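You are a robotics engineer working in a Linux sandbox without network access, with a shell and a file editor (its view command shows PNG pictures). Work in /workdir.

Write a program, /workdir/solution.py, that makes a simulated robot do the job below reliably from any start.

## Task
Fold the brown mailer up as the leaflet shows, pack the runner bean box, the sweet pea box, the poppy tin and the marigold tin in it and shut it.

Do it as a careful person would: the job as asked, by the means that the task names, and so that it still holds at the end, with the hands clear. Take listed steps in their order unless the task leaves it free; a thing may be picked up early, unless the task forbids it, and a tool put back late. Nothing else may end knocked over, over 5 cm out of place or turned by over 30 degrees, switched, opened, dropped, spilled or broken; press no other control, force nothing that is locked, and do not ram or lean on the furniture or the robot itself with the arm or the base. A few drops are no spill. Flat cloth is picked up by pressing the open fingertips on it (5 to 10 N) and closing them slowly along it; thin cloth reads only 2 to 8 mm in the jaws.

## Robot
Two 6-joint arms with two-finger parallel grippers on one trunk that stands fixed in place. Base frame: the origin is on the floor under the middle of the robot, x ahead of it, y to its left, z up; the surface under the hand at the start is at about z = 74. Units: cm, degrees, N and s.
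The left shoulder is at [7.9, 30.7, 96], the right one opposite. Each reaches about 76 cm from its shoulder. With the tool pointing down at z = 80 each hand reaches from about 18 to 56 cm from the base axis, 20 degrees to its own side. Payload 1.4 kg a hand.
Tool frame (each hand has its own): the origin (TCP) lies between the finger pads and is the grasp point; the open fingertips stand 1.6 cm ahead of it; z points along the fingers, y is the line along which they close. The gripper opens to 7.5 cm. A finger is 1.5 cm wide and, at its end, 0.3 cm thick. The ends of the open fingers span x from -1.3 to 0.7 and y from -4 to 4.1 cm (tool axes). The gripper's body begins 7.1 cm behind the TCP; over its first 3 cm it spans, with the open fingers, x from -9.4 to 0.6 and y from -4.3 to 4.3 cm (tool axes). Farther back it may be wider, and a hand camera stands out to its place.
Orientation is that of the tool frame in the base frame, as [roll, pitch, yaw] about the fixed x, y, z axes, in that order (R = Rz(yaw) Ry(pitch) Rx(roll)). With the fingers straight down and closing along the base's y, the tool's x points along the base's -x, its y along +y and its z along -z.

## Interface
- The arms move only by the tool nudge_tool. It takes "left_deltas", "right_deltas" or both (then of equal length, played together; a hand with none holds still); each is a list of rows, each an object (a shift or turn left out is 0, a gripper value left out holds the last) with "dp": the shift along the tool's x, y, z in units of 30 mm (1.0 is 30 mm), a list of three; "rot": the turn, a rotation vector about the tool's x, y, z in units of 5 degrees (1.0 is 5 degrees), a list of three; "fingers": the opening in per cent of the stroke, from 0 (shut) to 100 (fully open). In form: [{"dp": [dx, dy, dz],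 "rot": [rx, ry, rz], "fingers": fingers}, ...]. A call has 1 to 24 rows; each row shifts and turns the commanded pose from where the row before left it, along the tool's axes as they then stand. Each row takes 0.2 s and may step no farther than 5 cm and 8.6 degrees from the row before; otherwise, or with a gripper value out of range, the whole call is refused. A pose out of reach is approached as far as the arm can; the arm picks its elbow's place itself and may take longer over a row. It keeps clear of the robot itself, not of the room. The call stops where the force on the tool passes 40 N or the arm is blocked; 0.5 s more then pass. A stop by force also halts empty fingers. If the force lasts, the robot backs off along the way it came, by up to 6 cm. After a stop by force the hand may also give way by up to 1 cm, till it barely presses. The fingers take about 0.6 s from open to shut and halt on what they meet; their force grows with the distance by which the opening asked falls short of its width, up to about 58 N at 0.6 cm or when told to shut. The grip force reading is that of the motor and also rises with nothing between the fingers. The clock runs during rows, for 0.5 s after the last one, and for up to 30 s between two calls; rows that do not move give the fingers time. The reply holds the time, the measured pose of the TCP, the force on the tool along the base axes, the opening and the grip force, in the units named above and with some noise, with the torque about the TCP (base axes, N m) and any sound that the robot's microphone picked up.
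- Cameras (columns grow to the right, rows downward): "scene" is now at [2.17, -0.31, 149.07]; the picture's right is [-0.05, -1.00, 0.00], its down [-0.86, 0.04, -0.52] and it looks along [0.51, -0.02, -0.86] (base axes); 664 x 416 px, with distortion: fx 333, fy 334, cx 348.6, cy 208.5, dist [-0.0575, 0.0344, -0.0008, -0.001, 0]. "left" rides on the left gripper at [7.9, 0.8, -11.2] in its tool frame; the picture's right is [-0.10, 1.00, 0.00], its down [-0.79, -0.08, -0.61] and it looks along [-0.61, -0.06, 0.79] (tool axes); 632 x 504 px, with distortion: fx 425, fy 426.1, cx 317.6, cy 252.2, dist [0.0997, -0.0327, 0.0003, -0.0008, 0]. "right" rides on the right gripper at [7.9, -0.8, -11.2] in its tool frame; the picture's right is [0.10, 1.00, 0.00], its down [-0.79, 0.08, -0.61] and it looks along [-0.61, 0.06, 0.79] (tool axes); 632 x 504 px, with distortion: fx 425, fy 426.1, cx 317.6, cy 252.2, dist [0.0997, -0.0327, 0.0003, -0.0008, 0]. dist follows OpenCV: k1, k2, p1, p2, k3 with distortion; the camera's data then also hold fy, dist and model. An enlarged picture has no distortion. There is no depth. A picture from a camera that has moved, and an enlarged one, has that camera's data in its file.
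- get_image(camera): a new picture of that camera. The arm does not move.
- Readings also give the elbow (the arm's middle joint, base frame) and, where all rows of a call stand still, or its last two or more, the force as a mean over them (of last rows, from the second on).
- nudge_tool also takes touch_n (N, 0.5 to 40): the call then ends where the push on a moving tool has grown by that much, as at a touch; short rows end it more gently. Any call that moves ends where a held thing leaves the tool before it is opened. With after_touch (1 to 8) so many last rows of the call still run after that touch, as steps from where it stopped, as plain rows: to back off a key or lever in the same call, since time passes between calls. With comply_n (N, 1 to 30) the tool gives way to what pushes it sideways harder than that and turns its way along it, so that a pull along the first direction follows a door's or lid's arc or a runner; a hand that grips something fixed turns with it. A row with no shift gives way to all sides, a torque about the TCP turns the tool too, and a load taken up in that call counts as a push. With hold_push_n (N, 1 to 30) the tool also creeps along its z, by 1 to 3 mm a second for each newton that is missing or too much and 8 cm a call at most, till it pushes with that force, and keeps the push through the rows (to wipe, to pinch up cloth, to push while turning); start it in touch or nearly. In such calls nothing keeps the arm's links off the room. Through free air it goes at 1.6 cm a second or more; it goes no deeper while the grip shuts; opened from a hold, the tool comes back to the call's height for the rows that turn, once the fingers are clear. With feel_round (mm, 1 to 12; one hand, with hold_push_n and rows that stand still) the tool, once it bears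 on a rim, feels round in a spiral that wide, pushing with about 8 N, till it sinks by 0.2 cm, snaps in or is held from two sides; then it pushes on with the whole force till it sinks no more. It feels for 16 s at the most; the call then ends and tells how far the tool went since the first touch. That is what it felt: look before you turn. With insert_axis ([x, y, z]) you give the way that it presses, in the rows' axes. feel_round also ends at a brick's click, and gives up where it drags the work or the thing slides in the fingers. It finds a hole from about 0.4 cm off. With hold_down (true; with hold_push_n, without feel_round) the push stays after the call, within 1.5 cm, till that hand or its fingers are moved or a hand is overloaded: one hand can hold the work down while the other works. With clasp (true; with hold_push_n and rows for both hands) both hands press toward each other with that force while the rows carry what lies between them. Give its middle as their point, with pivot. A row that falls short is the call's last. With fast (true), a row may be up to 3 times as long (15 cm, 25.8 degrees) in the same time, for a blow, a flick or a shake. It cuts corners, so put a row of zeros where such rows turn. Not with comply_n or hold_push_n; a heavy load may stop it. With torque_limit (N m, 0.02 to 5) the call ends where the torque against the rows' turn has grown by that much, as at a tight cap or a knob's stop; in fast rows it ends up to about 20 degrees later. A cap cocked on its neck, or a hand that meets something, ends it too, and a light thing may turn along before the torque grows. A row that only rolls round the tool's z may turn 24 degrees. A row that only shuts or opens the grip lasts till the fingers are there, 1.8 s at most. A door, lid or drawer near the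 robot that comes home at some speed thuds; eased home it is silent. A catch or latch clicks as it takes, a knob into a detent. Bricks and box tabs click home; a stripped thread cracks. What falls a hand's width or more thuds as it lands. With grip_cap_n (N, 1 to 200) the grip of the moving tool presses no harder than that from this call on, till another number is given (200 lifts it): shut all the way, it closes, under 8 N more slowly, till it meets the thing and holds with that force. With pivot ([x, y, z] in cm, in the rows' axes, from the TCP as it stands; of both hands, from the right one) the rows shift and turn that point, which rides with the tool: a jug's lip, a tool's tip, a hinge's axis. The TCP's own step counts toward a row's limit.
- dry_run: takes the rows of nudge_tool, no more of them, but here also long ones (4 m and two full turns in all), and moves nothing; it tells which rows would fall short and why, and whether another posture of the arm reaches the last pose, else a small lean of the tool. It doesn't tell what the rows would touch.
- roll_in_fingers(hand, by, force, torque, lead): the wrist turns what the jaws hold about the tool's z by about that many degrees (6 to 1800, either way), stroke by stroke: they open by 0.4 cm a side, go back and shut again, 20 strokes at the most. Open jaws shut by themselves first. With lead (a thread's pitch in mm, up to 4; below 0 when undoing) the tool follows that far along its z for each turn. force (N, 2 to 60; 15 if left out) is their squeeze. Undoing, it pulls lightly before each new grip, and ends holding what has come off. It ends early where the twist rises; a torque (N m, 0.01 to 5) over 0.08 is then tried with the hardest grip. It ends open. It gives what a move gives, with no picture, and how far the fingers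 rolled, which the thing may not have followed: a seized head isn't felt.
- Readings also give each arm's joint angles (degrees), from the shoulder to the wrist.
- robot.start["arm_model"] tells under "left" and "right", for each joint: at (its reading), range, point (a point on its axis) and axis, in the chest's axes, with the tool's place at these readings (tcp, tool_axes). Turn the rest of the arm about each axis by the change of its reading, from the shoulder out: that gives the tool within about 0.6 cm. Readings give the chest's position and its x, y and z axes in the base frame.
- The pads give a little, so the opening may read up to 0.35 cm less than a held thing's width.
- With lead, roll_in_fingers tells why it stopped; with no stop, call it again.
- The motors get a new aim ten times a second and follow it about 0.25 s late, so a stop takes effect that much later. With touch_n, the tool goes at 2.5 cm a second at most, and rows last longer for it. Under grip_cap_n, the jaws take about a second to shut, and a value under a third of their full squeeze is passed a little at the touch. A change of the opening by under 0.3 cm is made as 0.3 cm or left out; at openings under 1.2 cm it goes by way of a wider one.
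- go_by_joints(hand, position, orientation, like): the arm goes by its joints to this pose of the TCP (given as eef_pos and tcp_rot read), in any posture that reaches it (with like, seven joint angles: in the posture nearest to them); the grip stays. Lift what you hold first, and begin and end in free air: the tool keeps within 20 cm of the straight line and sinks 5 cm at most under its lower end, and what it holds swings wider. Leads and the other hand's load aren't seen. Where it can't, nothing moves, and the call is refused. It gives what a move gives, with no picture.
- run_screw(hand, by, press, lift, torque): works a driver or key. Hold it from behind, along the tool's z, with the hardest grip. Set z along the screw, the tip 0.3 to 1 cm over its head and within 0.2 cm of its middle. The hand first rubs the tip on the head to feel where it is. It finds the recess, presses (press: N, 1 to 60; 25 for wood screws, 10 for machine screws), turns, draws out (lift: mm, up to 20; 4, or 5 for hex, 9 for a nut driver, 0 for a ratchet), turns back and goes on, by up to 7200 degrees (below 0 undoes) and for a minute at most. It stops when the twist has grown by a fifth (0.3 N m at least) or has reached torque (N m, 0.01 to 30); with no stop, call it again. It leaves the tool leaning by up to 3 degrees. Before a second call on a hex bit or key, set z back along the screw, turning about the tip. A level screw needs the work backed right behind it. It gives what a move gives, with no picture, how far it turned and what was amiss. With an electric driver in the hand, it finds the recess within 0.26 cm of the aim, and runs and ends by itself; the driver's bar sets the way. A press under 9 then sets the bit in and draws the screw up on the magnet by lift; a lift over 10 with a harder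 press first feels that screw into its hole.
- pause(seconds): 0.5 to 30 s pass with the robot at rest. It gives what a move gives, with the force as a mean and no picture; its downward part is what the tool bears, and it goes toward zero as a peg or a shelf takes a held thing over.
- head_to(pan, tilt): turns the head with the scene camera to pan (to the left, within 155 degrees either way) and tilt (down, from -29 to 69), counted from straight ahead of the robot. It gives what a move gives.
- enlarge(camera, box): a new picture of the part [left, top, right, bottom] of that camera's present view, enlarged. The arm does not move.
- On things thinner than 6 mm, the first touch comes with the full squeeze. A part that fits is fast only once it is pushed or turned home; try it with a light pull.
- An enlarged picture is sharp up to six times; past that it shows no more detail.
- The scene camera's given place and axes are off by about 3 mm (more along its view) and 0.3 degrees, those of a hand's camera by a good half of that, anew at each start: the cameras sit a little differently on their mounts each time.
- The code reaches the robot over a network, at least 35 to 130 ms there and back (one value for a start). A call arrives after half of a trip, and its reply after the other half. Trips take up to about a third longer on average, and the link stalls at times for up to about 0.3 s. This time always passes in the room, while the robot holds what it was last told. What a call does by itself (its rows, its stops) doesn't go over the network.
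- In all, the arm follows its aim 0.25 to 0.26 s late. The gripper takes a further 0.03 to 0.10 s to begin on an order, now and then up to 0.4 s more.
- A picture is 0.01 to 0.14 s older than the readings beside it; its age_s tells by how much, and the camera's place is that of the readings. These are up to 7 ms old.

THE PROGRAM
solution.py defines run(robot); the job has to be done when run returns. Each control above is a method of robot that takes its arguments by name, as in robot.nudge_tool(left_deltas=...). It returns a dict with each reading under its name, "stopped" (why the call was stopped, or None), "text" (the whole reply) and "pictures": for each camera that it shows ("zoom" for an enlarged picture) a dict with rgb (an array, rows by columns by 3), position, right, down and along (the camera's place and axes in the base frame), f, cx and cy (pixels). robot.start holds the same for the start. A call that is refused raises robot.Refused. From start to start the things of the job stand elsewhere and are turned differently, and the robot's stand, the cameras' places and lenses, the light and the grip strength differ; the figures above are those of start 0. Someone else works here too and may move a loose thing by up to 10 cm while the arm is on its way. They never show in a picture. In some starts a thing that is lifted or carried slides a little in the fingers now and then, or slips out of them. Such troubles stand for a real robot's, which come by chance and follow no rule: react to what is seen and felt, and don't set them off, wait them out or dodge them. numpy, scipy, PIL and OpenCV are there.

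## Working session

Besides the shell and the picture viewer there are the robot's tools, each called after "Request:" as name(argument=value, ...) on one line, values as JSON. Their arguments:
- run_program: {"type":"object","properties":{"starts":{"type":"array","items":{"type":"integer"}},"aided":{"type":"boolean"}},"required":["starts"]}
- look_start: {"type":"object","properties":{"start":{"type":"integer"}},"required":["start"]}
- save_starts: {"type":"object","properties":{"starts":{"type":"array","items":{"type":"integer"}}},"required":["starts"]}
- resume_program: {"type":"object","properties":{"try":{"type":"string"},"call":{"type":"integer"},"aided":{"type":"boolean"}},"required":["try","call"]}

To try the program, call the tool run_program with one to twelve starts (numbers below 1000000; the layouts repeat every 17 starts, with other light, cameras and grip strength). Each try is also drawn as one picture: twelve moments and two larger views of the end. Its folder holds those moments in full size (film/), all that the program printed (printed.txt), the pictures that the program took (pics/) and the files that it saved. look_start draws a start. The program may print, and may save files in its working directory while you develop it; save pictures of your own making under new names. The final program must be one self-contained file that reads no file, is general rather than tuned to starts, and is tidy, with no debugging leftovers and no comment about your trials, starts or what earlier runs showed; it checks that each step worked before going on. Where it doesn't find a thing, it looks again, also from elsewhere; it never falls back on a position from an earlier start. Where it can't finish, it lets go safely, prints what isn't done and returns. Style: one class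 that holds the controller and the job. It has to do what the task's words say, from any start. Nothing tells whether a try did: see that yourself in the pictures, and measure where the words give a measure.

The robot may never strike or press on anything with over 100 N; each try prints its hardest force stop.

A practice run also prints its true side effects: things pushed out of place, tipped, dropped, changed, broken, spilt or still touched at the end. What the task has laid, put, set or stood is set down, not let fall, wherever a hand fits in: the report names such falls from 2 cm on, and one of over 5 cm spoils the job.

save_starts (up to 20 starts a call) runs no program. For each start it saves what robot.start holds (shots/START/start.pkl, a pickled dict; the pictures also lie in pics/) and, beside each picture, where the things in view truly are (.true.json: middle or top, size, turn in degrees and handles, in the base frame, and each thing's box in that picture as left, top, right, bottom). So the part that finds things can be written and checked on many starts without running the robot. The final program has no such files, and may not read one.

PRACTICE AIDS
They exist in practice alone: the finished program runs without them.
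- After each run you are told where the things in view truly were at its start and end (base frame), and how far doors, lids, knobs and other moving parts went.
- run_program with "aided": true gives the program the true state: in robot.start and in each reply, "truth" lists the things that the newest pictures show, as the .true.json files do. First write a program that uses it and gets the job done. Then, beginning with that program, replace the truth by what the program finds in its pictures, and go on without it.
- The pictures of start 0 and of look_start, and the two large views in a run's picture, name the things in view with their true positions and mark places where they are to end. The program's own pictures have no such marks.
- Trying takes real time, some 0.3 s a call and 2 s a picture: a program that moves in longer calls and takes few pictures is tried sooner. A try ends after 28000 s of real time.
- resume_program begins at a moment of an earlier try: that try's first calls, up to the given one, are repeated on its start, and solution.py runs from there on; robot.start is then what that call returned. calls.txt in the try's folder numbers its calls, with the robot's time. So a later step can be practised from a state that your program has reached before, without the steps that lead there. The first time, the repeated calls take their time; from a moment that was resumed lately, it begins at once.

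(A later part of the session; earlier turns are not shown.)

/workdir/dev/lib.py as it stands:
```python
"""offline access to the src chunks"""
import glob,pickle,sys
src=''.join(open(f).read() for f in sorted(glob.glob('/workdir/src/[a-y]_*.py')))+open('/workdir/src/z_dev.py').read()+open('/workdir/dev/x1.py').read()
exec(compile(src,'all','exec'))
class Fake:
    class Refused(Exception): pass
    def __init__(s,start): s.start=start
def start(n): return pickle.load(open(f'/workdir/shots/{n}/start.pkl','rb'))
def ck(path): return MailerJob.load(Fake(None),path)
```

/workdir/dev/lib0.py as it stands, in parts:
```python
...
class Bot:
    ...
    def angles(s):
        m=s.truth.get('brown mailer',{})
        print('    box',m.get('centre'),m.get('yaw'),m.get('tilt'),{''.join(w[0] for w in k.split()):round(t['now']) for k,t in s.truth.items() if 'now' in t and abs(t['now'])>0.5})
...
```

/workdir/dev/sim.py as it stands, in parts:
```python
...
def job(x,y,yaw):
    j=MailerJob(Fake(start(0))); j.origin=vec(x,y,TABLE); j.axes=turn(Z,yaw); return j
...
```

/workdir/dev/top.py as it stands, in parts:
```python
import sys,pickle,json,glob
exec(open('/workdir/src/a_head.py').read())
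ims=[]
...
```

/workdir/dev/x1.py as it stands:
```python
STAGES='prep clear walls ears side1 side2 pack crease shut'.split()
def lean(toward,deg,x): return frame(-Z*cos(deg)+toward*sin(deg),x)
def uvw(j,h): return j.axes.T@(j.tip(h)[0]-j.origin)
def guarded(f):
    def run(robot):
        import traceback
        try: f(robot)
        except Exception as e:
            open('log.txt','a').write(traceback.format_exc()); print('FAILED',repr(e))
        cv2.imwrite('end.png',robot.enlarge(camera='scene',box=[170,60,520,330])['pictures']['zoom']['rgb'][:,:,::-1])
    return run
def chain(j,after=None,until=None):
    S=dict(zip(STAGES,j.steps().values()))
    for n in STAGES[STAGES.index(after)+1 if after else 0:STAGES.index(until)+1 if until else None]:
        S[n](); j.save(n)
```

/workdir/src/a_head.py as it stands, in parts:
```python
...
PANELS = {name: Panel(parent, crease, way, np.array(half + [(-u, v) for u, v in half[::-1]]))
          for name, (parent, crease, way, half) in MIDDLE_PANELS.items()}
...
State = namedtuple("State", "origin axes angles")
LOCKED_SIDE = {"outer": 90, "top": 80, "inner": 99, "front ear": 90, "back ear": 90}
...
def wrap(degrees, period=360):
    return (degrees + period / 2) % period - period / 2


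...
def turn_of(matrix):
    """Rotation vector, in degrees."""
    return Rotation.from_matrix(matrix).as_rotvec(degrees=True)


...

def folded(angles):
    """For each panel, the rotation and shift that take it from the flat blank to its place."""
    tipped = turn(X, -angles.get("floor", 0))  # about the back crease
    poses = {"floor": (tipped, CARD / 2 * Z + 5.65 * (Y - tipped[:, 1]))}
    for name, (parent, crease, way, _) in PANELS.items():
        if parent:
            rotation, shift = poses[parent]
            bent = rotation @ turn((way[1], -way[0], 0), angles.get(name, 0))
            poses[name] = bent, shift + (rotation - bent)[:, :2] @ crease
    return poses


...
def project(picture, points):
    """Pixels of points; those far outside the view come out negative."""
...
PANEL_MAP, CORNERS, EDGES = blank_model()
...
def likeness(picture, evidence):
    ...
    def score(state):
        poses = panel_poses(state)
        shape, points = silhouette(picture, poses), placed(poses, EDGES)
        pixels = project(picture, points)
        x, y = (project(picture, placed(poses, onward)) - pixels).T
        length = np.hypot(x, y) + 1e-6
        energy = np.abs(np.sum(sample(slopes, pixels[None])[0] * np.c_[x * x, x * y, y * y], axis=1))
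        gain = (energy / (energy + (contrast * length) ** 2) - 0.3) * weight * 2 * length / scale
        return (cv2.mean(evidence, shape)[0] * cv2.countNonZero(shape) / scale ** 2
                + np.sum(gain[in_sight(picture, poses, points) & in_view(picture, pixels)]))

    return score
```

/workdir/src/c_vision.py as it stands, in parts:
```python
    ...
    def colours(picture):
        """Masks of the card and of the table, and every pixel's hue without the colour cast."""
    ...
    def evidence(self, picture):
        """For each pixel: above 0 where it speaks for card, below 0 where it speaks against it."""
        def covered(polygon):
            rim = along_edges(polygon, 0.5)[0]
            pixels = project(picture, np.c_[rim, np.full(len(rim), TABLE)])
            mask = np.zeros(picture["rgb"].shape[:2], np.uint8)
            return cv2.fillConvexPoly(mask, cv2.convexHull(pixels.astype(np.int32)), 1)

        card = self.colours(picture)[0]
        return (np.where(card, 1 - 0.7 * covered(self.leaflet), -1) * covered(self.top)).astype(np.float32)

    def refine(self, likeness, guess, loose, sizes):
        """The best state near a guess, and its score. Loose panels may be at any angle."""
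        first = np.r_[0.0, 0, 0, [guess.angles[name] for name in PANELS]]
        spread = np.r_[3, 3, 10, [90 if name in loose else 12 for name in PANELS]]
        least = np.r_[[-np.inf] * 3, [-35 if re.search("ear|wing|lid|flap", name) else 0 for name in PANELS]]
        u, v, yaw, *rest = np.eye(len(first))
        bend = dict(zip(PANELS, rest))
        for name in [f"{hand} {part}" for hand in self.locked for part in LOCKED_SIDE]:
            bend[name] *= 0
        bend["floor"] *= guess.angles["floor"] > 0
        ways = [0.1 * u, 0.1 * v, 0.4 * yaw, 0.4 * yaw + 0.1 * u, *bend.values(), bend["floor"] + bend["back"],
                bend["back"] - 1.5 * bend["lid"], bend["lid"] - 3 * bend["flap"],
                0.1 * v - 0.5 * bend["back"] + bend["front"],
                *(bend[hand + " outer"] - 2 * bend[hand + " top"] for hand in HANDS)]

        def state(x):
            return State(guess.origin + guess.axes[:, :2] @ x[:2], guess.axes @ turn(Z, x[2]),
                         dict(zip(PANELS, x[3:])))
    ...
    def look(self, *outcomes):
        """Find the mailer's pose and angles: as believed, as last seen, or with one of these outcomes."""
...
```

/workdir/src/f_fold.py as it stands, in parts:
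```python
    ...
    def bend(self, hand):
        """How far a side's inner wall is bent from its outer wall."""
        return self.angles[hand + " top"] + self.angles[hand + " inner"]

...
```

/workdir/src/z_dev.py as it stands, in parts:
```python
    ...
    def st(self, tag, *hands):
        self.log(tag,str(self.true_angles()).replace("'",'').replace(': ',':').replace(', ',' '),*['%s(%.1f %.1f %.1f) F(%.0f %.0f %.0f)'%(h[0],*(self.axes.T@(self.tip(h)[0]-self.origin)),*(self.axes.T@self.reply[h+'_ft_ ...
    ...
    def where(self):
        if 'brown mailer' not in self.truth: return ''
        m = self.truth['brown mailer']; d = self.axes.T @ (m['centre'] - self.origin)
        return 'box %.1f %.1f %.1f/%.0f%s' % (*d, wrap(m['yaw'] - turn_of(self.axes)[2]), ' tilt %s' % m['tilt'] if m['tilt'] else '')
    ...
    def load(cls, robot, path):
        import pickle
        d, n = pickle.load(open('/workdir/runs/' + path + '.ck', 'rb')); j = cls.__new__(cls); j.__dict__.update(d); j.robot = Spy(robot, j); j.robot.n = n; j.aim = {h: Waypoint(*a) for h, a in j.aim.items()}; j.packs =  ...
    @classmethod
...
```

```bash
cd /workdir; cat dev/sim.py | head -120; cat /tmp/tr.py | head -60
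```

```text
"""offline clearance checker"""
exec(open('/workdir/dev/lib.py').read())
from scipy.spatial import cKDTree, ConvexHull
def finger_pts(g):
    P=[]
    for z in np.arange(1.6,-7.1,-.4):
        x0=np.interp(-z,[-1.6,1,4,5,8],[-.8,-3,-6,-8.8,-8.8]); t=np.interp(-z,[-1.6,1,3,5,8],[.27,.85,1.5,2.4,2.4])
        for x in np.linspace(x0,.6,int((.6-x0)/.5)+2):
            for y in (0,t):
                P+= [(x,g/2+y,z),(x,-g/2-y,z)]
    return np.array(P)
def boxpts(lo,hi,d=.7):
    A=[np.linspace(a,b,int((b-a)/d)+2) for a,b in zip(lo,hi)]; G=np.stack(np.meshgrid(*A),-1).reshape(-1,3)
    return G[np.any((G==lo)|(G==hi),axis=1)]
BODY=np.vstack([boxpts(vec(-9.4,-4.3,-9.5),vec(.6,4.3,-7.1)),[(-4.4+2.9*cos(a),2.9*sin(a),z) for a in range(0,360,20) for z in np.arange(-17,-9,.8)],boxpts(vec(-9,-1.6,-11.5),vec(-7,1.6,-9))])
CAM=np.vstack([boxpts(vec(7.1,-2,-13.9),vec(10.3,2,-10.7)),boxpts(vec(-1.5,-.6,-13),vec(7.5,.6,-12))])
def capsule(a,b,r):
    d=unit(b-a); e=unit(np.cross(d,vec(.3,.5,.8))); f=np.cross(d,e)
    return np.array([a+(b-a)*t+r*(e*cos(k)+f*sin(k)) for t in np.linspace(0,1,int(np.linalg.norm(b-a)/1.5)+2) for k in range(0,360,30)])
def hand_parts(j,h,w,g,guess=None):
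    tcp=w[0]-w[1]@TIP; q,m=j.inverse(h,tcp,w[1],guess); _,_,pts,ax=j.forward(h,q)
    W=tcp+w[1]@vec(-4.4,0,-16.6); a5=unit(pts[4]-W)
    parts={'finger':tcp+finger_pts(g)@w[1].T,'body':tcp+BODY@w[1].T,'cam':tcp+CAM@w[1].T,
      'wrist':np.vstack([capsule(W+a5*3,W+a5*9,3.3),capsule(pts[3],W,3.3)]),'fore':capsule(pts[2],pts[3],4)}
    return parts,q,m
def panel_dist(j,angles,P):
    out={}; L=(P-j.origin)@j.axes
    for n,(R,t) in folded(angles).items():
        p=(L-t)@R; C=PANELS[n].corners; a=C; b=np.roll(C,-1,0); e=b-a
        rel=p[:,None,:2]-a; s=np.clip((rel*e).sum(-1)/(e*e).sum(-1),0,1); d=np.linalg.norm(rel-s[...,None]*e,axis=-1).min(1)
        ins=(e[:,0]*rel[...,1]-e[:,1]*rel[...,0]>=0).all(1); d[ins]=0
        dist=np.hypot(d,p[:,2]).min()-.14
        near=ins&(np.abs(p[:,2])<3)
        if dist<.2 and near.any() and p[near,2].min()<0<p[near,2].max(): dist=-min(-p[near,2].min(),p[near,2].max())-.14
        out[n]=dist
    return out
def short(n): return ''.join(w[0] for w in n.split()) if ' ' in n else n
def check(j,ways,angles,tag='',lim=1.0,quiet=False):
    """ways: {hand:(tip,R,gap)}"""
    msg=[]; allp={}
    for h,w in ways.items():
        parts,q,m=hand_parts(j,h,w,w[2] or 0); allp[h]=np.vstack(list(parts.values()))
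        s='%s q%s m%.0f'%(h[0],q.round().astype(int),m)
        for k,P in parts.items():
            s+=''.join(' %s/%s %.1f'%(k,short(n),d) for n,d in panel_dist(j,angles,P).items() if d<lim)
            if k!='finger' and P[:,2].min()<TABLE+lim: s+=' %s/table %.1f'%(k,P[:,2].min()-TABLE)
            dp=np.hypot(np.maximum(P[:,0]-15.4,0),np.maximum(np.abs(P[:,2]-85)-5.5,0)).min()
            if dp<2.5: s+=' %s/plate %.1f'%(k,dp)
        msg.append(s)
    if len(allp)==2: msg.append('hands %.1f'%cKDTree(allp['left']).query(allp['right'])[0].min())
    if not quiet: print(tag,' | '.join(msg))
def draw(j,ways,angles,eye=(-1,-.6,.6),s=11,size=520):
    a=-unit(vec(*eye)); r=unit(np.cross(a,Z+1e-3*X)); d=np.cross(a,r); c=j.at(0,0,8); items=[]
    im=np.full((size,size,3),255,np.uint8); px=lambda P:(np.c_[(P-c)@r,(P-c)@d]*s+size/2).astype(np.int32)
    for n,(R,t) in folded(angles).items():
        P=j.origin+(PANELS[n].corners@R[:,:2].T+t)@j.axes.T; sh=.55+.45*abs((j.axes@R[:,2])@unit(vec(-.4,.3,.8)))
        items.append(((P.mean(0)-c)@a+(50 if P[:,2].max()<74.5 else 0),px(P),(int(110*sh),int(170*sh),int(215*sh))))
    for h,w in ways.items():
        parts,q,m=hand_parts(j,h,w,w[2] or 0); y=(parts['finger']-w[0])@w[1][:,1]; n=len(y)
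        for P in (parts['finger'][0::2],parts['finger'][1::2],parts['body'][:len(boxpts(vec(-9.4,-4.3,-9.5),vec(.6,4.3,-7.1)))],parts['body'][-200:],parts['cam'][:120],parts['cam'][-60:],parts['wrist'],parts['fore']):
            items.append(((P.mean(0)-c)@a,cv2.convexHull(px(P))[:,0],(150,110,110) if h=='left' else (110,150,110)))
    for _,p,col in sorted(items,key=lambda i:-i[0]):
        o=im.copy(); cv2.fillPoly(o,[p],col); im=cv2.addWeighted(o,.8,im,.2,0); cv2.polylines(im,[p],True,(0,0,0),1)
    return im
def sheet(ims,cols=3):
    while len(ims)%cols: ims.append(ims[0]*0)
    cv2.imwrite('/workdir/pics/a.png',np.vstack([np.hstack(ims[i:i+cols]) for i in range(0,len(ims),cols)]))
def job(x,y,yaw):
    j=MailerJob(Fake(start(0))); j.origin=vec(x,y,TABLE); j.axes=turn(Z,yaw); return j
def audit(j,fn,ignore=(),lim=.6,skip=()):
    """run fn with moves only checked: prints worst clearance per go call"""
    import types,inspect
    class R:
        def __getattr__(s,k): return lambda **kw: j.reply
    j.robot=R(); j.st=lambda *a,**k:None; j.snap=j.st; j.log=j.st; j.save=j.st
    Q={}; seen={}
    def move(ways,step=4.0,swing=8.0,**o):
        line=[f.lineno for f in inspect.stack() if f.function not in('move','go')][0]
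        rows=j.rows_through(ways,max(step,2.5),swing); worst={}
        def note(k,v,i):
            if k not in worst or v<worst[k][0]: worst[k]=(v,i)
        n=len(next(iter(rows.values())))
        for i in range(n):
            P={}
            for h in HANDS:
                if h in rows:
                    r=rows[h][i]; j.aim[h]=r if r.opening is not None else r._replace(opening=j.aim[h].opening)
                    (tcp,ax),q=j.order_for(h,r.tip,r.axes,np.zeros(3),Q.get(h,vec(0,40,90,30,90,0))); Q[h]=q; j.command[h]=(tcp,ax)
                r=j.aim[h]; ax=j.command[h][1]
                parts,q,m=hand_parts(j,h,(r.tip,ax),r.opening or 0,Q.get(h)); P[h]=np.vstack(list(parts.values()))
                if h not in rows: continue
                if m<5: note(h[0]+' margin',m,i)
                if q[2]<45: note(h[0]+' elbow',q[2],i)
                for k,p in parts.items():
                    for nme,d in panel_dist(j,j.angles,p).items():
                        if d<lim and not(k=='finger' and any(g in nme for g in ignore)) and not any(g in nme for g in skip): note('%s %s/%s'%(h[0],k,short(nme)),d,i)
                    if p[:,2].min()<TABLE+(lim if k!='finger' else -.2): note('%s %s/table'%(h[0],k),p[:,2].min()-TABLE,i)
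                    dp=np.hypot(np.maximum(p[:,0]-15.4,0),np.maximum(np.abs(p[:,2]-85)-5.5,0)).min()
                    if dp<3: note('%s %s/plate'%(h[0],k),dp,i)
            d=cKDTree(P['left']).query(P['right'],distance_upper_bound=4)[0].min()
            if d<2.5: note('hands',d,i)
        worst={k:v for k,v in worst.items() if v[0]<seen.get(k,99)-.3}; seen.update({k:v[0] for k,v in worst.items()})
        if worst: print('  >',src.split('\n')[line-1].strip()[:45],'|',', '.join('%s %.1f@%d/%d'%(k,v,i+1,n) for k,(v,i) in worst.items()))
        return True
    j.move=move; j.joints=lambda h,pose=None: j.inverse(h,*(pose or j.command[h]),Q.get(h))[0]
    for h in HANDS:
        if j.aim[h].opening is None: j.aim[h]=j.aim[h]._replace(opening=0)
    fn()
def layout(s):
    """job with the true layout of a start"""
    import json
    st_=start(s); j=MailerJob(Fake(st_)); p=st_['pictures']['scene']
    T={t['name']:t for t in json.load(open(glob.glob(f'/workdir/shots/{s}/pics/*scene*.true.json')[0]))['things']}
    lf={0:77,1:78,2:68,3:67.5,4:67.5,5:74,6:78,7:73,8:73,9:68,10:67,11:83,12:62,13:57.5,14:73,15:67.5,16:72}
    x0=[27,28,18,9.5,18,24,28,23,23,18,17,33,12,8,23,18,22][s]; y0=[-62,-47,-67,-56,-52,-52,-62,-66,-63,-61,-52,-67,-51,-52,-68,-52,-52][s]
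    rect=lambda a,b,c,d: np.array([(a,c),(b,c),(b,d),(a,d)],float)
    j.top=rect(max(x0,18.5),x0+70,y0,y0+119); j.leaflet=rect(x0+50,x0+67,y0+35,y0+84); j.middle=(y0+59.5)/2
    for k in PACKS:
        if k in T: j.packs[k]=Pack(vec(*T[k]['centre'][:2],TABLE),turn(Z,T[k]['yaw']),vec(*PACKS[k].size))
    if s==11: j.packs['runner bean box']=Pack(vec(73.7,17.8,TABLE),turn(Z,-89),vec(8.5,5.2,2))
exec(open('/workdir/dev/sim.py').read())
import time
def load(f):
    d=pickle.load(open(f,'rb')); d['angles']=dict(d['angles']); d['angles']['floor']=d['tilt'] or 0
    if d['tilt']: d['origin']=d['origin']-d['axes']@vec(0,5.65*(1-cos(d['tilt'])),0)
    return d
def overlay(d,o,ax,ang,im=None,col=(255,0,0),z=2):
    p=d['pic']; im=cv2.resize(p['rgb'][:,:,::-1].copy(),None,fx=z,fy=z,interpolation=cv2.INTER_CUBIC) if im is None else im
    for n,(R,t) in folded(ang).items():
        P=project(p,o+(PANELS[n].corners@R[:,:2].T+t)@ax.T); cv2.polylines(im,[np.round(((P+.5)*z-.5)*16).astype(np.int32)],True,col,1,cv2.LINE_AA,4)
    return im
```

```bash
cd /workdir; ls runs/*/view*.pkl | sed 's#/view.*##' | uniq -c | tail -30; cat dev/lib.py; cat src/d_packs.py
```

```text
     16 runs/074_start19
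     20 runs/074_start24
     15 runs/074_start26
     17 runs/074_start28
     22 runs/074_start30
"""offline access to the src chunks"""
import glob,pickle,sys
src=''.join(open(f).read() for f in sorted(glob.glob('/workdir/src/[a-y]_*.py')))+open('/workdir/src/z_dev.py').read()+open('/workdir/dev/x1.py').read()
exec(compile(src,'all','exec'))
class Fake:
    class Refused(Exception): pass
    def __init__(s,start): s.start=start
def start(n): return pickle.load(open(f'/workdir/shots/{n}/start.pkl','rb'))
def ck(path): return MailerJob.load(Fake(None),path)

    # ----- Seeing the table and the packs -----

    def survey(self):
        """Find the table's top, and the part of it that the leaflet takes."""
        picture = self.scene()
        _, table, hue = self.colours(picture)
        level = picture["rgb"].mean(2)
        white = (np.linalg.norm(hue - (0, 0.06), axis=2) < 0.13) & (level > 1.25 * np.median(level[table]))
        grid = np.dstack(np.meshgrid(np.arange(10, 110, 0.5), np.arange(-80, 80, 0.5), TABLE))

        def largest(mask):
            _, labels, stats, _ = cv2.connectedComponentsWithStats(mask.astype(np.uint8))
            if stats[1:, cv2.CC_STAT_AREA].max(initial=0) < 400:
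                raise Unfinished("the table and the leaflet were not made out")
            points = grid[labels == 1 + stats[1:, cv2.CC_STAT_AREA].argmax()][:, :2]
            return cv2.convexHull(points.astype(np.float32))[:, 0].astype(float)

        pixels = project(picture, grid)
        self.top = largest(cv2.morphologyEx(sample(table, pixels), cv2.MORPH_CLOSE, np.ones((3, 3))) > 0.5)
        self.leaflet = largest((sample(white, pixels) > 0.5) & (depth_in(self.top, grid) > 3))
        self.middle = (self.top[:, 1].min() + self.top[:, 1].max()) / 4

    def pack_mask(self, picture, name):
        apart = np.linalg.norm(self.colours(picture)[2] - PACKS[name].hue, axis=2)
        mask = (apart < 0.5 * np.linalg.norm(PACKS[name].hue - TABLE_HUE)).astype(np.uint8)
        return cv2.morphologyEx(cv2.medianBlur(mask, 3), cv2.MORPH_CLOSE, np.ones((7, 7)))

    def fit_pack(self, picture, name, level=TABLE):
        """The pack of this name, if the picture shows it lying at that level."""
        kind, mask = PACKS[name], self.pack_mask(picture, name)
        ways = np.array([(cos(a), sin(a)) for a in range(0, 360, 10)])
        box = np.array([*product((-0.5, 0.5), (-0.5, 0.5), (0, 1))])
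        length, width, height = kind.size
        contours = cv2.findContours(mask, cv2.RETR_EXTERNAL, cv2.CHAIN_APPROX_SIMPLE)[0]
        found = []
        for contour in sorted(contours, key=lambda c: -cv2.contourArea(cv2.convexHull(c)))[:3]:
            contour = contour[:, 0].astype(float)
            ray = camera_pose(picture)[1] @ np.r_[(contour.mean(0) - (picture["cx"], picture["cy"])) / picture["f"], 1]
            distance = (level + 1 - picture["position"][2]) / min(ray[2], -0.01)
            middle = picture["position"] + distance * ray
            farthest = contour[np.argmax(contour @ ways.T, axis=0)]
            whole = in_view(picture, farthest, 1)
            if whole.mean() < 0.6 or depth_in(self.top, middle) < -1:
                continue

            def misses(x, size):
                corners = project(picture, np.r_[x[:2], level] + (box * size - box * 0.15) @ turn(Z, x[2]).T)
                miss = np.max(corners @ ways.T, axis=0) - np.sum(farthest * ways, axis=1)
                return miss[whole] * distance / picture["f"]

            for size, yaw in product((kind.size, (length, height, width), (width, height, length)), (0, 60, 120)):
                fit = least_squares(misses, np.r_[middle[:2], yaw], x_scale=(1, 1, 15), args=(size,),
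                                    loss="soft_l1", f_scale=0.15, max_nfev=15)
                found.append((np.abs(fit.fun).mean() + 0.05 * (size != kind.size),
                              Pack(np.r_[fit.x[:2], level], turn(Z, fit.x[2]), vec(*size))))
        miss, pack = min(found, key=lambda f: f[0], default=(1, None))
        self.dev_set(miss=miss)
        return pack if miss < 0.3 else None

    def find_packs(self, names):
        """Look for packs on the table: where they were last seen, all over it, and with the hands' cameras."""
        known = [self.packs.pop(name).foot for name in names if name in self.packs]
        (near, right), (_, left) = self.top.min(0), self.top.max(0)
        tiles = [vec(x, y, TABLE) for x in near + vec(12, 28, 44)
                 for y in np.linspace(right + 14, left - 14, 5)]
        for place in known + tiles:
            missing = [name for name in names if name not in self.packs]
            if not missing:
                break
            picture = self.scene([place], 14)
            for name in missing:
                if pack := self.fit_pack(picture, name):
                    self.packs[name] = pack
        for hand, x, y in product(HANDS, (30, 44), (42, 22, 2)):
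            missing = [name for name in names if name not in self.packs]
            if missing:
                self.log("lookout", missing)
                self.move({hand: self.way_to(hand, vec(x, -y * SIDE[hand], 102), turn(Y, -35) @ DOWN, 7.5)})
                for picture, name in product((self.hand_view(hand), self.scene()), missing):
                    if name not in self.packs and (pack := self.fit_pack(picture, name)):
                        self.packs[name] = pack
                self.park()
        return all(name in self.packs for name in names)

    # ----- Handling the packs -----

    def off_packs(self, points, but=None):
        """How far the points stay from the packs on the table."""
        return min(((np.abs((points - pack.foot) @ pack.axes) - pack.size * (0.5, 0.5, 1)).max(1).min()
                    for name, pack in self.packs.items() if name != but), default=np.inf)

    def reach(self, hand, tip, axes, guess=None, opening=0, elbow=45, holding=None):
        """Joint angles if the hand gets there with ease, clear of the stand and the things."""
        hull = tip + hand_hull(opening) @ axes.T
        wrist, ends = tip + axes @ (-4.2, 0, -18.2), self.top[:, 1]
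        if not ends.min() + 5 < wrist[1] < ends.max() - 5:
            return None
        if (hull[12:, 2].min() < TABLE + 1 or depth_in(self.leaflet, hull).max() > -2
                or np.any((hull[:, 0] < STAND_FRONT + 3) & (hull[:, 2] < 94))):
            return None
        if self.off_packs(hull, holding) < 0.8:
            return None
        angles, margin = self.inverse(hand, tip - axes @ TIP, axes, guess)
        bend = angles[3] - self.errors[hand][3]
        return angles if margin > 7 and angles[2] > elbow and bend < WRIST_BEND else None

    def holds_at(self, grasp, foot, heading, name):
        """The waypoint at which a grasp holds a pack that lies there; None if out of reach."""
        point = Waypoint(foot + heading @ grasp.tip, heading @ grasp.axes)
        free = all(self.reach(grasp.hand, tip, point.axes, None, 7.5, 35, name) is not None
                   for tip in (point.tip, hover(point)))
        return point if free else None

    def plan_grasp(self, name, pack, for_packing):
        """The plainest grasp of a pack, and its heading in the pack's axes."""
        plans = []
        for hand, quarter, lean, twist, tilt, near_end in product(
                HANDS, range(4), (-30, -15, 0, 15, 30, 42), (0, -12, 12), (0, -9, 9), (False, True)):
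            length, width = np.roll(pack.size[:2], quarter)
            plain = lean == 30 and not (quarter % 2 or tilt or near_end) and pack.size[2] < 3
            if width + abs(twist) / 12 < 6.5 and (plain or not for_packing):
                cost = (abs(lean - 30) / 12 + abs(twist) / 5 + abs(tilt) / 3 + 2 * (quarter % 2) + near_end
                        + np.clip(pack.foot[1] * SIDE[hand] / 4, 0, 9))
                back = length / 2 - 1.6 if near_end else 0.5
                plans.append((cost, hand, 90 * quarter + twist, lean, tilt, back, width))
        for _, hand, heading, lean, tilt, back, width in sorted(plans):
            axes = turn(X, tilt) @ turn(Y, -lean) @ DOWN
            lowest = np.min(hand_hull(width)[:12] @ axes[2])
            grasp = Grasp(hand, vec(-back, 0, 0.15 * pack.size[2] - lowest), axes, width)
            if self.holds_at(grasp, pack.foot, pack.axes @ turn(Z, heading), name):
                self.dev_set(plan=(hand[0], heading, lean, tilt, round(back, 1)))
                return grasp, heading
        return None

    def take(self, name, grasp, heading):
        """Look at a pack from close by and grip it. False if it is not where it was, or not held."""
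        hand, pack = grasp.hand, self.packs[name]
        point = self.holds_at(grasp, pack.foot, pack.axes @ turn(Z, heading), name)
        if not self.move({hand: self.way_to(hand, hover(point), point.axes, 7.5) + [(None, None)]}):
            return False
        seen = self.fit_pack(self.hand_view(hand), name)
        if seen is None or np.any(seen.size != pack.size):
            self.log("not seen", name, self.miss)
            return False
        spin = wrap(turn_of(pack.axes.T @ seen.axes)[2], 180)
        self.log("take", name, self.plan, (seen.foot - pack.foot)[:2].round(1), round(spin))
        if np.linalg.norm(seen.foot - pack.foot) > 2 or abs(spin) > 10:
            return False
        axes = pack.axes @ turn(Z, heading + spin)
        point = Waypoint(seen.foot + axes @ grasp.tip, axes @ grasp.axes)
        if not self.move({hand: [(hover(point), point.axes), point]}, step=1.5, touch_n=18):
            return False
        self.move({hand: [(None, None, 0)]}, grip_cap_n=GENTLE_GRIP)
        self.log("gap", self.gap(hand), self.reply[hand + "_gripper_force"], self.lag(hand).round(1))
        return self.holding(grasp)

    def holding(self, grasp):
        return abs(self.gap(grasp.hand) - grasp.width) < 0.6

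    def set_down(self, grasp, way):
        """Carry the held pack along the waypoints and let go of it; if stopped, lower it where it is."""
        hand, last = grasp.hand, way[-1]
        carried = (self.move({hand: way[:-1]}, step=3, swing=7, carrying=True) and self.holding(grasp)
                   and self.move({hand: [last, last._replace(push=-2 * Z)]}, step=1, carrying=True))
        self.log("set down", carried, self.gap(hand), self.lag(hand).round(1))
        if self.holding(grasp) and not carried:
            tip = self.aim[hand].tip
            self.move({hand: [(np.r_[tip[:2], TABLE + grasp.tip[2]], None)]}, step=1, carrying=True, touch_n=15)
        wide = grasp.width + 0.8
        self.move({hand: [self.aim[hand]._replace(opening=wide)] * 3}, grip_cap_n=200)

    def draw_back(self, hand, distance=9):
        tip, axes = self.aim[hand][:2]
        self.move({hand: [(tip + distance * unit(Z - axes[:, 2]), None)]}, step=3)

    def rake(self, name):
        """Hook a finger over a far pack's far edge and draw it nearer."""
        pack = self.packs[name]
        hand = HANDS[int(pack.foot[1] < 0)]
        away = unit((pack.foot - self.chain[hand]["point"][0]) * (1, 1, 0))
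        local = pack.axes.T @ away
        edge = np.sign(local) * (pack.size / 2) * np.where(np.abs(local) > 0.7, 1, -0.7)
        edge = pack.foot + pack.axes @ edge + pack.size[2] * Z
        for lean, roll in product((30, 40, 50, 58), (1, -1)):
            axes = frame(sin(lean) * away - cos(lean) * Z, roll * np.cross(Z, away))
            tip = edge + axes[:, 2] + 0.4 * Z
            if self.reach(hand, tip + Z, axes, None, 0, 33, name) is not None:
                self.log("rake", lean, roll)
                if self.move({hand: self.way_to(hand, tip + 5 * (Z - away), axes, 0) + [(tip + 1.2 * Z, None)]}):
                    self.move({hand: [(tip - k * away, None, 0, -1.5 * Z) for k in (0, 8)]}, step=1)
                return self.draw_back(hand, 6)
        raise Unfinished(f"the {name} is out of reach")

    def in_the_way(self, name):
        pack = self.packs[name]
        return abs(pack.foot[1] - self.middle) < (22 if self.locked else 39) or not self.plan_grasp(name, pack, True)

    def spare_place(self, name, grasp, heading):
        """Where, beside the work, this grasp can lay a pack so that it is easily taken again."""
        pack, shoulder = self.packs[name], self.chain[grasp.hand]["point"][0]
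        blank = self.card_points()
        places = []
        for x, aside in product(range(30, 62, 2), range(41, 52, 2)):
            foot = vec(x, self.middle - SIDE[grasp.hand] * aside, TABLE)
            others = [np.linalg.norm(foot - other.foot) - 12.5 for other in self.packs.values() if other is not pack]
            room = min(np.linalg.norm(blank - foot, axis=1).min() - 7, depth_in(self.top, foot) - 6, *others)
            if room > 0:
                cost = abs(x - 39) / 4 - min(aside, 43) / 2 - min(room, 1.5)
                places.append((cost, np.degrees(np.arctan2(*(foot - shoulder)[1::-1])), tuple(foot)))
        for (_, bearing, foot), swing in product(sorted(places), (0, -30, 30, -60, 60, -90, 90)):
            axes = turn(Z, bearing + swing)
            laid = Pack(vec(*foot), axes @ turn(Z, -90 * round(heading / 90)), pack.size)
            point = self.holds_at(grasp, laid.foot, axes, name)
            if point and (pack.size[2] > 3 or self.plan_grasp(name, laid, True)):
                return laid, point
        raise Unfinished(f"there is no room for the {name}")

    def clear_table(self):
        """Lay the packs beside the work, ready to be taken."""
        for _ in range(12):
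            self.park()
            if not self.find_packs([name for name in PACKS if name not in self.packed]):
                raise Unfinished("not all the packs were found")
            waiting = [name for name in self.packs if self.in_the_way(name)]
            if not waiting:
                return
            plans = {name: self.plan_grasp(name, self.packs[name], False) for name in waiting}
            name = max(waiting, key=lambda n: (bool(plans[n]), abs(self.packs[n].foot[1])))
            if not plans[name]:
                self.rake(name)
                continue
            grasp, heading = self.plan_grasp(name, self.packs[name], False)
            laid, point = self.spare_place(name, grasp, heading)
            self.log("stage", name, self.packs[name].foot[:2].round(), laid.foot[:2])
            if self.take(name, grasp, heading):
                hand, lift = grasp.hand, 3.2 * Z
                self.move({hand: [(self.aim[hand].tip + lift, None)]}, step=1.5, carrying=True)
                self.set_down(grasp, self.way_to(hand, point.tip + lift, point.axes) + [point])
                self.packs[name] = laid
            self.move({grasp.hand: [(None, None, 7.5)] * 2}, grip_cap_n=200)
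            self.draw_back(grasp.hand)
        raise Unfinished("the packs could not be laid aside")
```

```bash
cd /workdir; cat > dev/evtrack.py <<'EOF'
exec(open('/workdir/dev/sim.py').read())
import time, multiprocessing as mp
ab=lambda k: ''.join(w[0] for w in k.split()) if ' ' in k else k
def one(f):
    d=pickle.load(open(f,'rb'))
    if 'angles' not in d: return None
    j=job(40,0,-90); j.top,j.leaflet,j.locked=d['top'],d['leaflet'],d['locked']
    G=[State(*g) for g in d['guesses']]
    if j.locked: G=[g._replace(angles={**g.angles,'front':89,'back':90}) for g in G]
    j.origin,j.axes,j.angles=G[0]; j.seen=G[1]; j.park=lambda:None; j.scene=lambda *a:d['pic']; j.dev_look=lambda *a:None
    outs=[{k:v for k,v in g.angles.items() if v!=G[0].angles[k]} for g in G[2:6] if np.allclose(g.origin,G[0].origin)]
    t=time.time()
    try: j.look(*outs)
    except Unfinished: return f,None
    m=d['truth']; e=j.axes.T@(j.origin-m['centre'])
    return f,(e[:2],wrap(turn_of(j.axes)[2]-m['yaw']),{k:(j.angles[k],a) for k,a in d['angles'].items()},time.time()-t)
F=sorted(sum((glob.glob('/workdir/runs/'+g+'/view*.pkl') for g in sys.argv[1:]),[]))
with mp.Pool(2) as p: R=[r for r in p.map(one,F) if r]
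bad=0; E=[]
for f,r in R:
    if r is None: print(f[14:],'LOST'); continue
    s=' '.join('%s %.0f/%.0f'%(ab(k),a,b) for k,(a,b) in r[2].items() if abs(a-b)>9)
    E+=[min(abs(a-b),20) for a,b in r[2].values()]
    if s or np.abs(r[0]).max()>.7 or abs(r[1])>2: print(f[14:-4].replace('_start','/').replace('view',''),r[0].round(1),round(r[1]),s); bad+=1
print(len(R),'bad',bad,'mean',np.mean(E),'t',np.mean([r[3] for f,r in R if r]))
EOF
export OMP_NUM_THREADS=1; time python3 dev/evtrack.py '074*'
```

```text
074/19/01 [ 0.  -0.4] -1 front 94/84
074/19/06 [-0.4  0.2] 0 ri 120/100 rfe 79/90
074/24/06 [-0.   0.5] 0 ri 0/101 rt 12/78
074/24/07 [-0.   0.3] 1 ri 1/91 rt 12/88
074/24/15 [-0.   0.8] 0 
074/24/16 [-0.1  1.2] 0 
074/24/17 [-0.2  2.8] 0 
074/26/04 [0.2 0.3] 0 rfe 1/32
074/26/07 [0.3 0.4] 0 rt 11/80 ri 0/99 rbe 101/90
074/26/08 [0.3 0.4] 0 lt 96/80
074/28/08 [-0.1  0.2] 0 ri 124/100
074/30/07 [0.4 0.2] 0 lt 92/80 lbe 102/90
074/30/15 [ 0.4 -0. ] 1 flap 45/32
074/30/18 [0.4 0.9] 0 front 70/91
074/30/20 [0.4 0.8] 0 front 70/91
074/30/21 [0.4 0.9] 0 lid 44/53
074/30/22 [0.3 1.3] 0 back 104/91 lid 41/53
90 bad 17 mean 1.852815315315315 t 1.4878945800993177
real	1m10.630s
user	2m13.178s
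sys	0m0.912s
```

```bash
cd /workdir; cat > dev/showv.py <<'EOF'
exec(open('/workdir/dev/sim.py').read())
ims=[]
for a in sys.argv[1:]:
    r,s,n=a.split('/'); d=pickle.load(open(f'/workdir/runs/{r}_start{s}/view{n}.pkl','rb')); p=d['pic']
    im=p['rgb'][:,:,::-1].copy(); im2=im.copy(); st=State(*d['found'])
    for nme,(R,t) in folded(st.angles).items():
        P=project(p,st.origin+(PANELS[nme].corners@R[:,:2].T+t)@st.axes.T); cv2.polylines(im2,[np.round(P*16).astype(np.int32)],True,(255,0,0),1,cv2.LINE_AA,4)
    c=project(p,st.origin+4*Z).astype(int); k=int(p['f']/80*16)
    cr=lambda I: cv2.resize(cv2.copyMakeBorder(I,k,k,k,k,0)[c[1]:c[1]+2*k,c[0]:c[0]+2*k],(400,400))
    ims.append(np.vstack([cr(im),cr(im2)]))
cv2.imwrite('/workdir/pics/a.png',np.hstack(ims))
EOF
python3 dev/showv.py 074/24/17 074/24/06 074/30/21
```

```text
(no output)
```

View /workdir/pics/a.png

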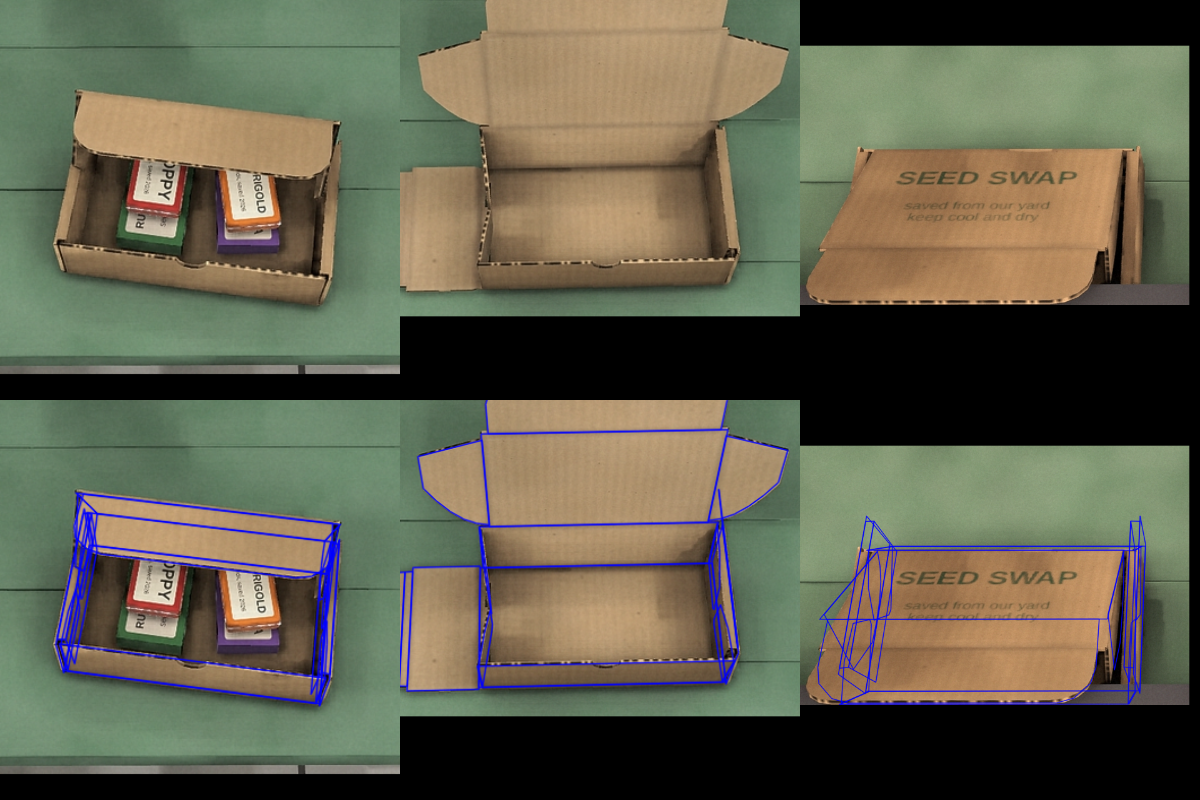

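```bash
cd /workdir; python3 - <<'EOF'
import re
p='src/a_head.py'; s=open(p).read()
s=s.replace('''        gain = (energy / (energy + (contrast * length) ** 2) - 0.3) * weight * 2 * length / scale
''','''        gain = (energy / (energy + (contrast * length) ** 2) - 0.3) * weight * 2 * length / scale
        # The edges of a panel that is seen edge-on fall on one line, which is to count only once.
        rays, normals = points - picture["position"], poses[0][EDGES[:, 0].astype(int), :, 2]
        gain *= np.clip(np.abs(np.sum(rays * normals, axis=1)) / np.linalg.norm(rays, axis=1) / EO[0], EO[1], 1)
''')
open(p,'w').write(s)
p='src/c_vision.py'; s=open(p).read()
s=s.replace('''        card = self.colours(picture)[0]
        return (np.where(card, 1 - 0.7 * covered(self.leaflet), -1) * covered(self.top)).astype(np.float32)
''','''        (card, table, _), leaflet = self.colours(picture), covered(self.leaflet)
        against = np.where(table | leaflet, -1, EO[2])
        return (np.where(card, 1 - 0.7 * leaflet, against) * covered(self.top)).astype(np.float32)
''')
s=s.replace('''        for name in [f"{hand} {part}" for hand in self.locked for part in LOCKED_SIDE]:
            bend[name] *= 0
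''','''        for hand in self.locked:
            for name in locked_side(hand):
                bend[name] *= 0
''')
open(p,'w').write(s)
p='src/a_head.py'; s=open(p).read()
s=s.replace('''def folded(angles):''','''def locked_side(hand):
    """The angles that are fixed once the walls on this hand's side are locked."""
    return {"front": 89, "back": 89.5, **{f"{hand} {part}": angle for part, angle in LOCKED_SIDE.items()}}


def folded(angles):''')
open(p,'w').write(s)
p='dev/evtrack.py'; s=open(p).read()
s=s.replace("import time,","import os; EO=eval(os.environ['EO'])\nimport time,")
open(p,'w').write(s)
EOF
export OMP_NUM_THREADS=1; for e in '(.15,.3,-.3)' '(.1,.3,-1)' ; do echo $e; EO=$e python3 dev/evtrack.py '074*'; done
```

```text
(.15,.3,-.3)
074/19/01 [ 0.1 -0.4] -1 front 107/84
074/19/06 [-0.4  0.2] 0 ri 120/100 rfe 100/90
074/24/06 [-0.1  0.5] 0 ri 72/101 rt 104/78
074/24/07 [-0.   0.2] 0 rt 78/88
074/24/20 [0.2 0.2] 0 lid 50/31 flap 123/61
074/26/01 [-0.4 -0.1] 0 front 103/86
074/26/07 [0.2 0.3] 0 rt 12/80 ri 0/99
074/26/08 [0.3 0.4] 0 lt 96/80
074/28/08 [-0.1  0.2] 0 ri 124/100
074/30/01 [-0.3 -1.2] -1 front 118/84
074/30/07 [0.4 0.1] 1 lt 101/80
90 bad 11 mean 1.68978978978979 t 1.2804454061720105
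(.1,.3,-1)
074/19/01 [ 0.1 -0.4] -1 front 106/84
074/19/06 [-0.4  0.2] 0 ri 124/100 rfe 79/90
074/24/06 [-0.1  0.5] 0 ri 71/101 rt 104/78
074/24/07 [-0.   0.1] 1 ri 124/91 rt 76/88
074/24/19 [0.1 0.2] 1 flap 49/61
074/24/20 [0.1 0.2] 1 flap 28/61
074/26/01 [-0.4 -0.3] -1 front 101/86
074/26/07 [0.2 0.4] 0 ri 116/99
074/26/08 [0.3 0.4] 0 lt 95/80
074/26/14 [0.3 0.3] 0 lw 108/97
074/28/08 [-0.1  0.2] 0 ri 124/100
074/30/01 [-0.3 -1.1] 0 front 116/84
074/30/07 [0.4 0.1] 0 lt 101/80
074/30/16 [0.4 0.1] 0 flap 48/32
90 bad 14 mean 1.7008258258258262 t 1.3342386457655164
```

```bash
cd /workdir; python3 - <<'EOF'
p='src/a_head.py'; s=open(p).read()
a=s.index("        # The edges of a panel that is seen"); b=s.index("        return (cv2.mean(evidence")
s=s[:a]+s[b:]
open(p,'w').write(s)
EOF
export OMP_NUM_THREADS=1; for e in '(0,0,-.3)' '(0,0,0)' ; do echo $e; EO=$e python3 dev/evtrack.py '074*'; done
```

```text
(0,0,-.3)
074/19/01 [ 0.1 -0.4] -1 front 94/84
074/19/06 [-0.4  0.2] 0 ri 120/100 rfe 79/90
074/24/06 [-0.1  0.5] 0 ri 71/101 rt 104/78
074/24/07 [-0.   0.3] 1 ri 0/91 rt 12/88
074/24/19 [0.1 0.2] 1 flap 44/61
074/26/07 [0.2 0.4] 0 rt 92/80
074/26/08 [0.3 0.4] 1 lt 96/80
074/28/01 [-0.  -0.8] -2 
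074/28/08 [-0.1  0.2] 0 ri 124/100
074/30/04 [0.4 0. ] 0 lw 10/0
074/30/07 [0.4 0.1] 0 lt 92/80 lbe 102/90
074/30/15 [ 0.4 -0. ] 1 flap 45/32
074/30/20 [0.4 0.2] 1 lid 95/53 flap 100/-0
90 bad 13 mean 1.696358858858859 t 1.195145755343967
(0,0,0)
074/19/01 [ 0.1 -0.4] -2 front 93/84
074/19/06 [-0.4  0.2] 0 ri 120/100 rfe 79/90
074/24/06 [-0.1  0.5] 0 ri 71/101 rt 104/78
074/24/07 [-0.   0.2] 0 ri 0/91 rt 14/88
074/24/19 [0.1 0.2] 1 flap 44/61
074/26/07 [0.2 0.4] 0 rt 12/80 ri 0/99 rbe 100/90
074/26/08 [0.3 0.3] 1 lfe 80/90 lt 96/80
074/28/08 [-0.1  0.2] 0 ri 124/100
074/30/04 [ 0.3 -0. ] 0 lw 10/0
074/30/07 [0.4 0. ] 0 lt 92/80 lbe 102/90
074/30/15 [ 0.4 -0. ] 1 flap 45/32
074/30/20 [0.4 0.1] 1 lid 95/53 flap 100/-0
90 bad 12 mean 1.7473723723723724 t 1.2702113178041246
```

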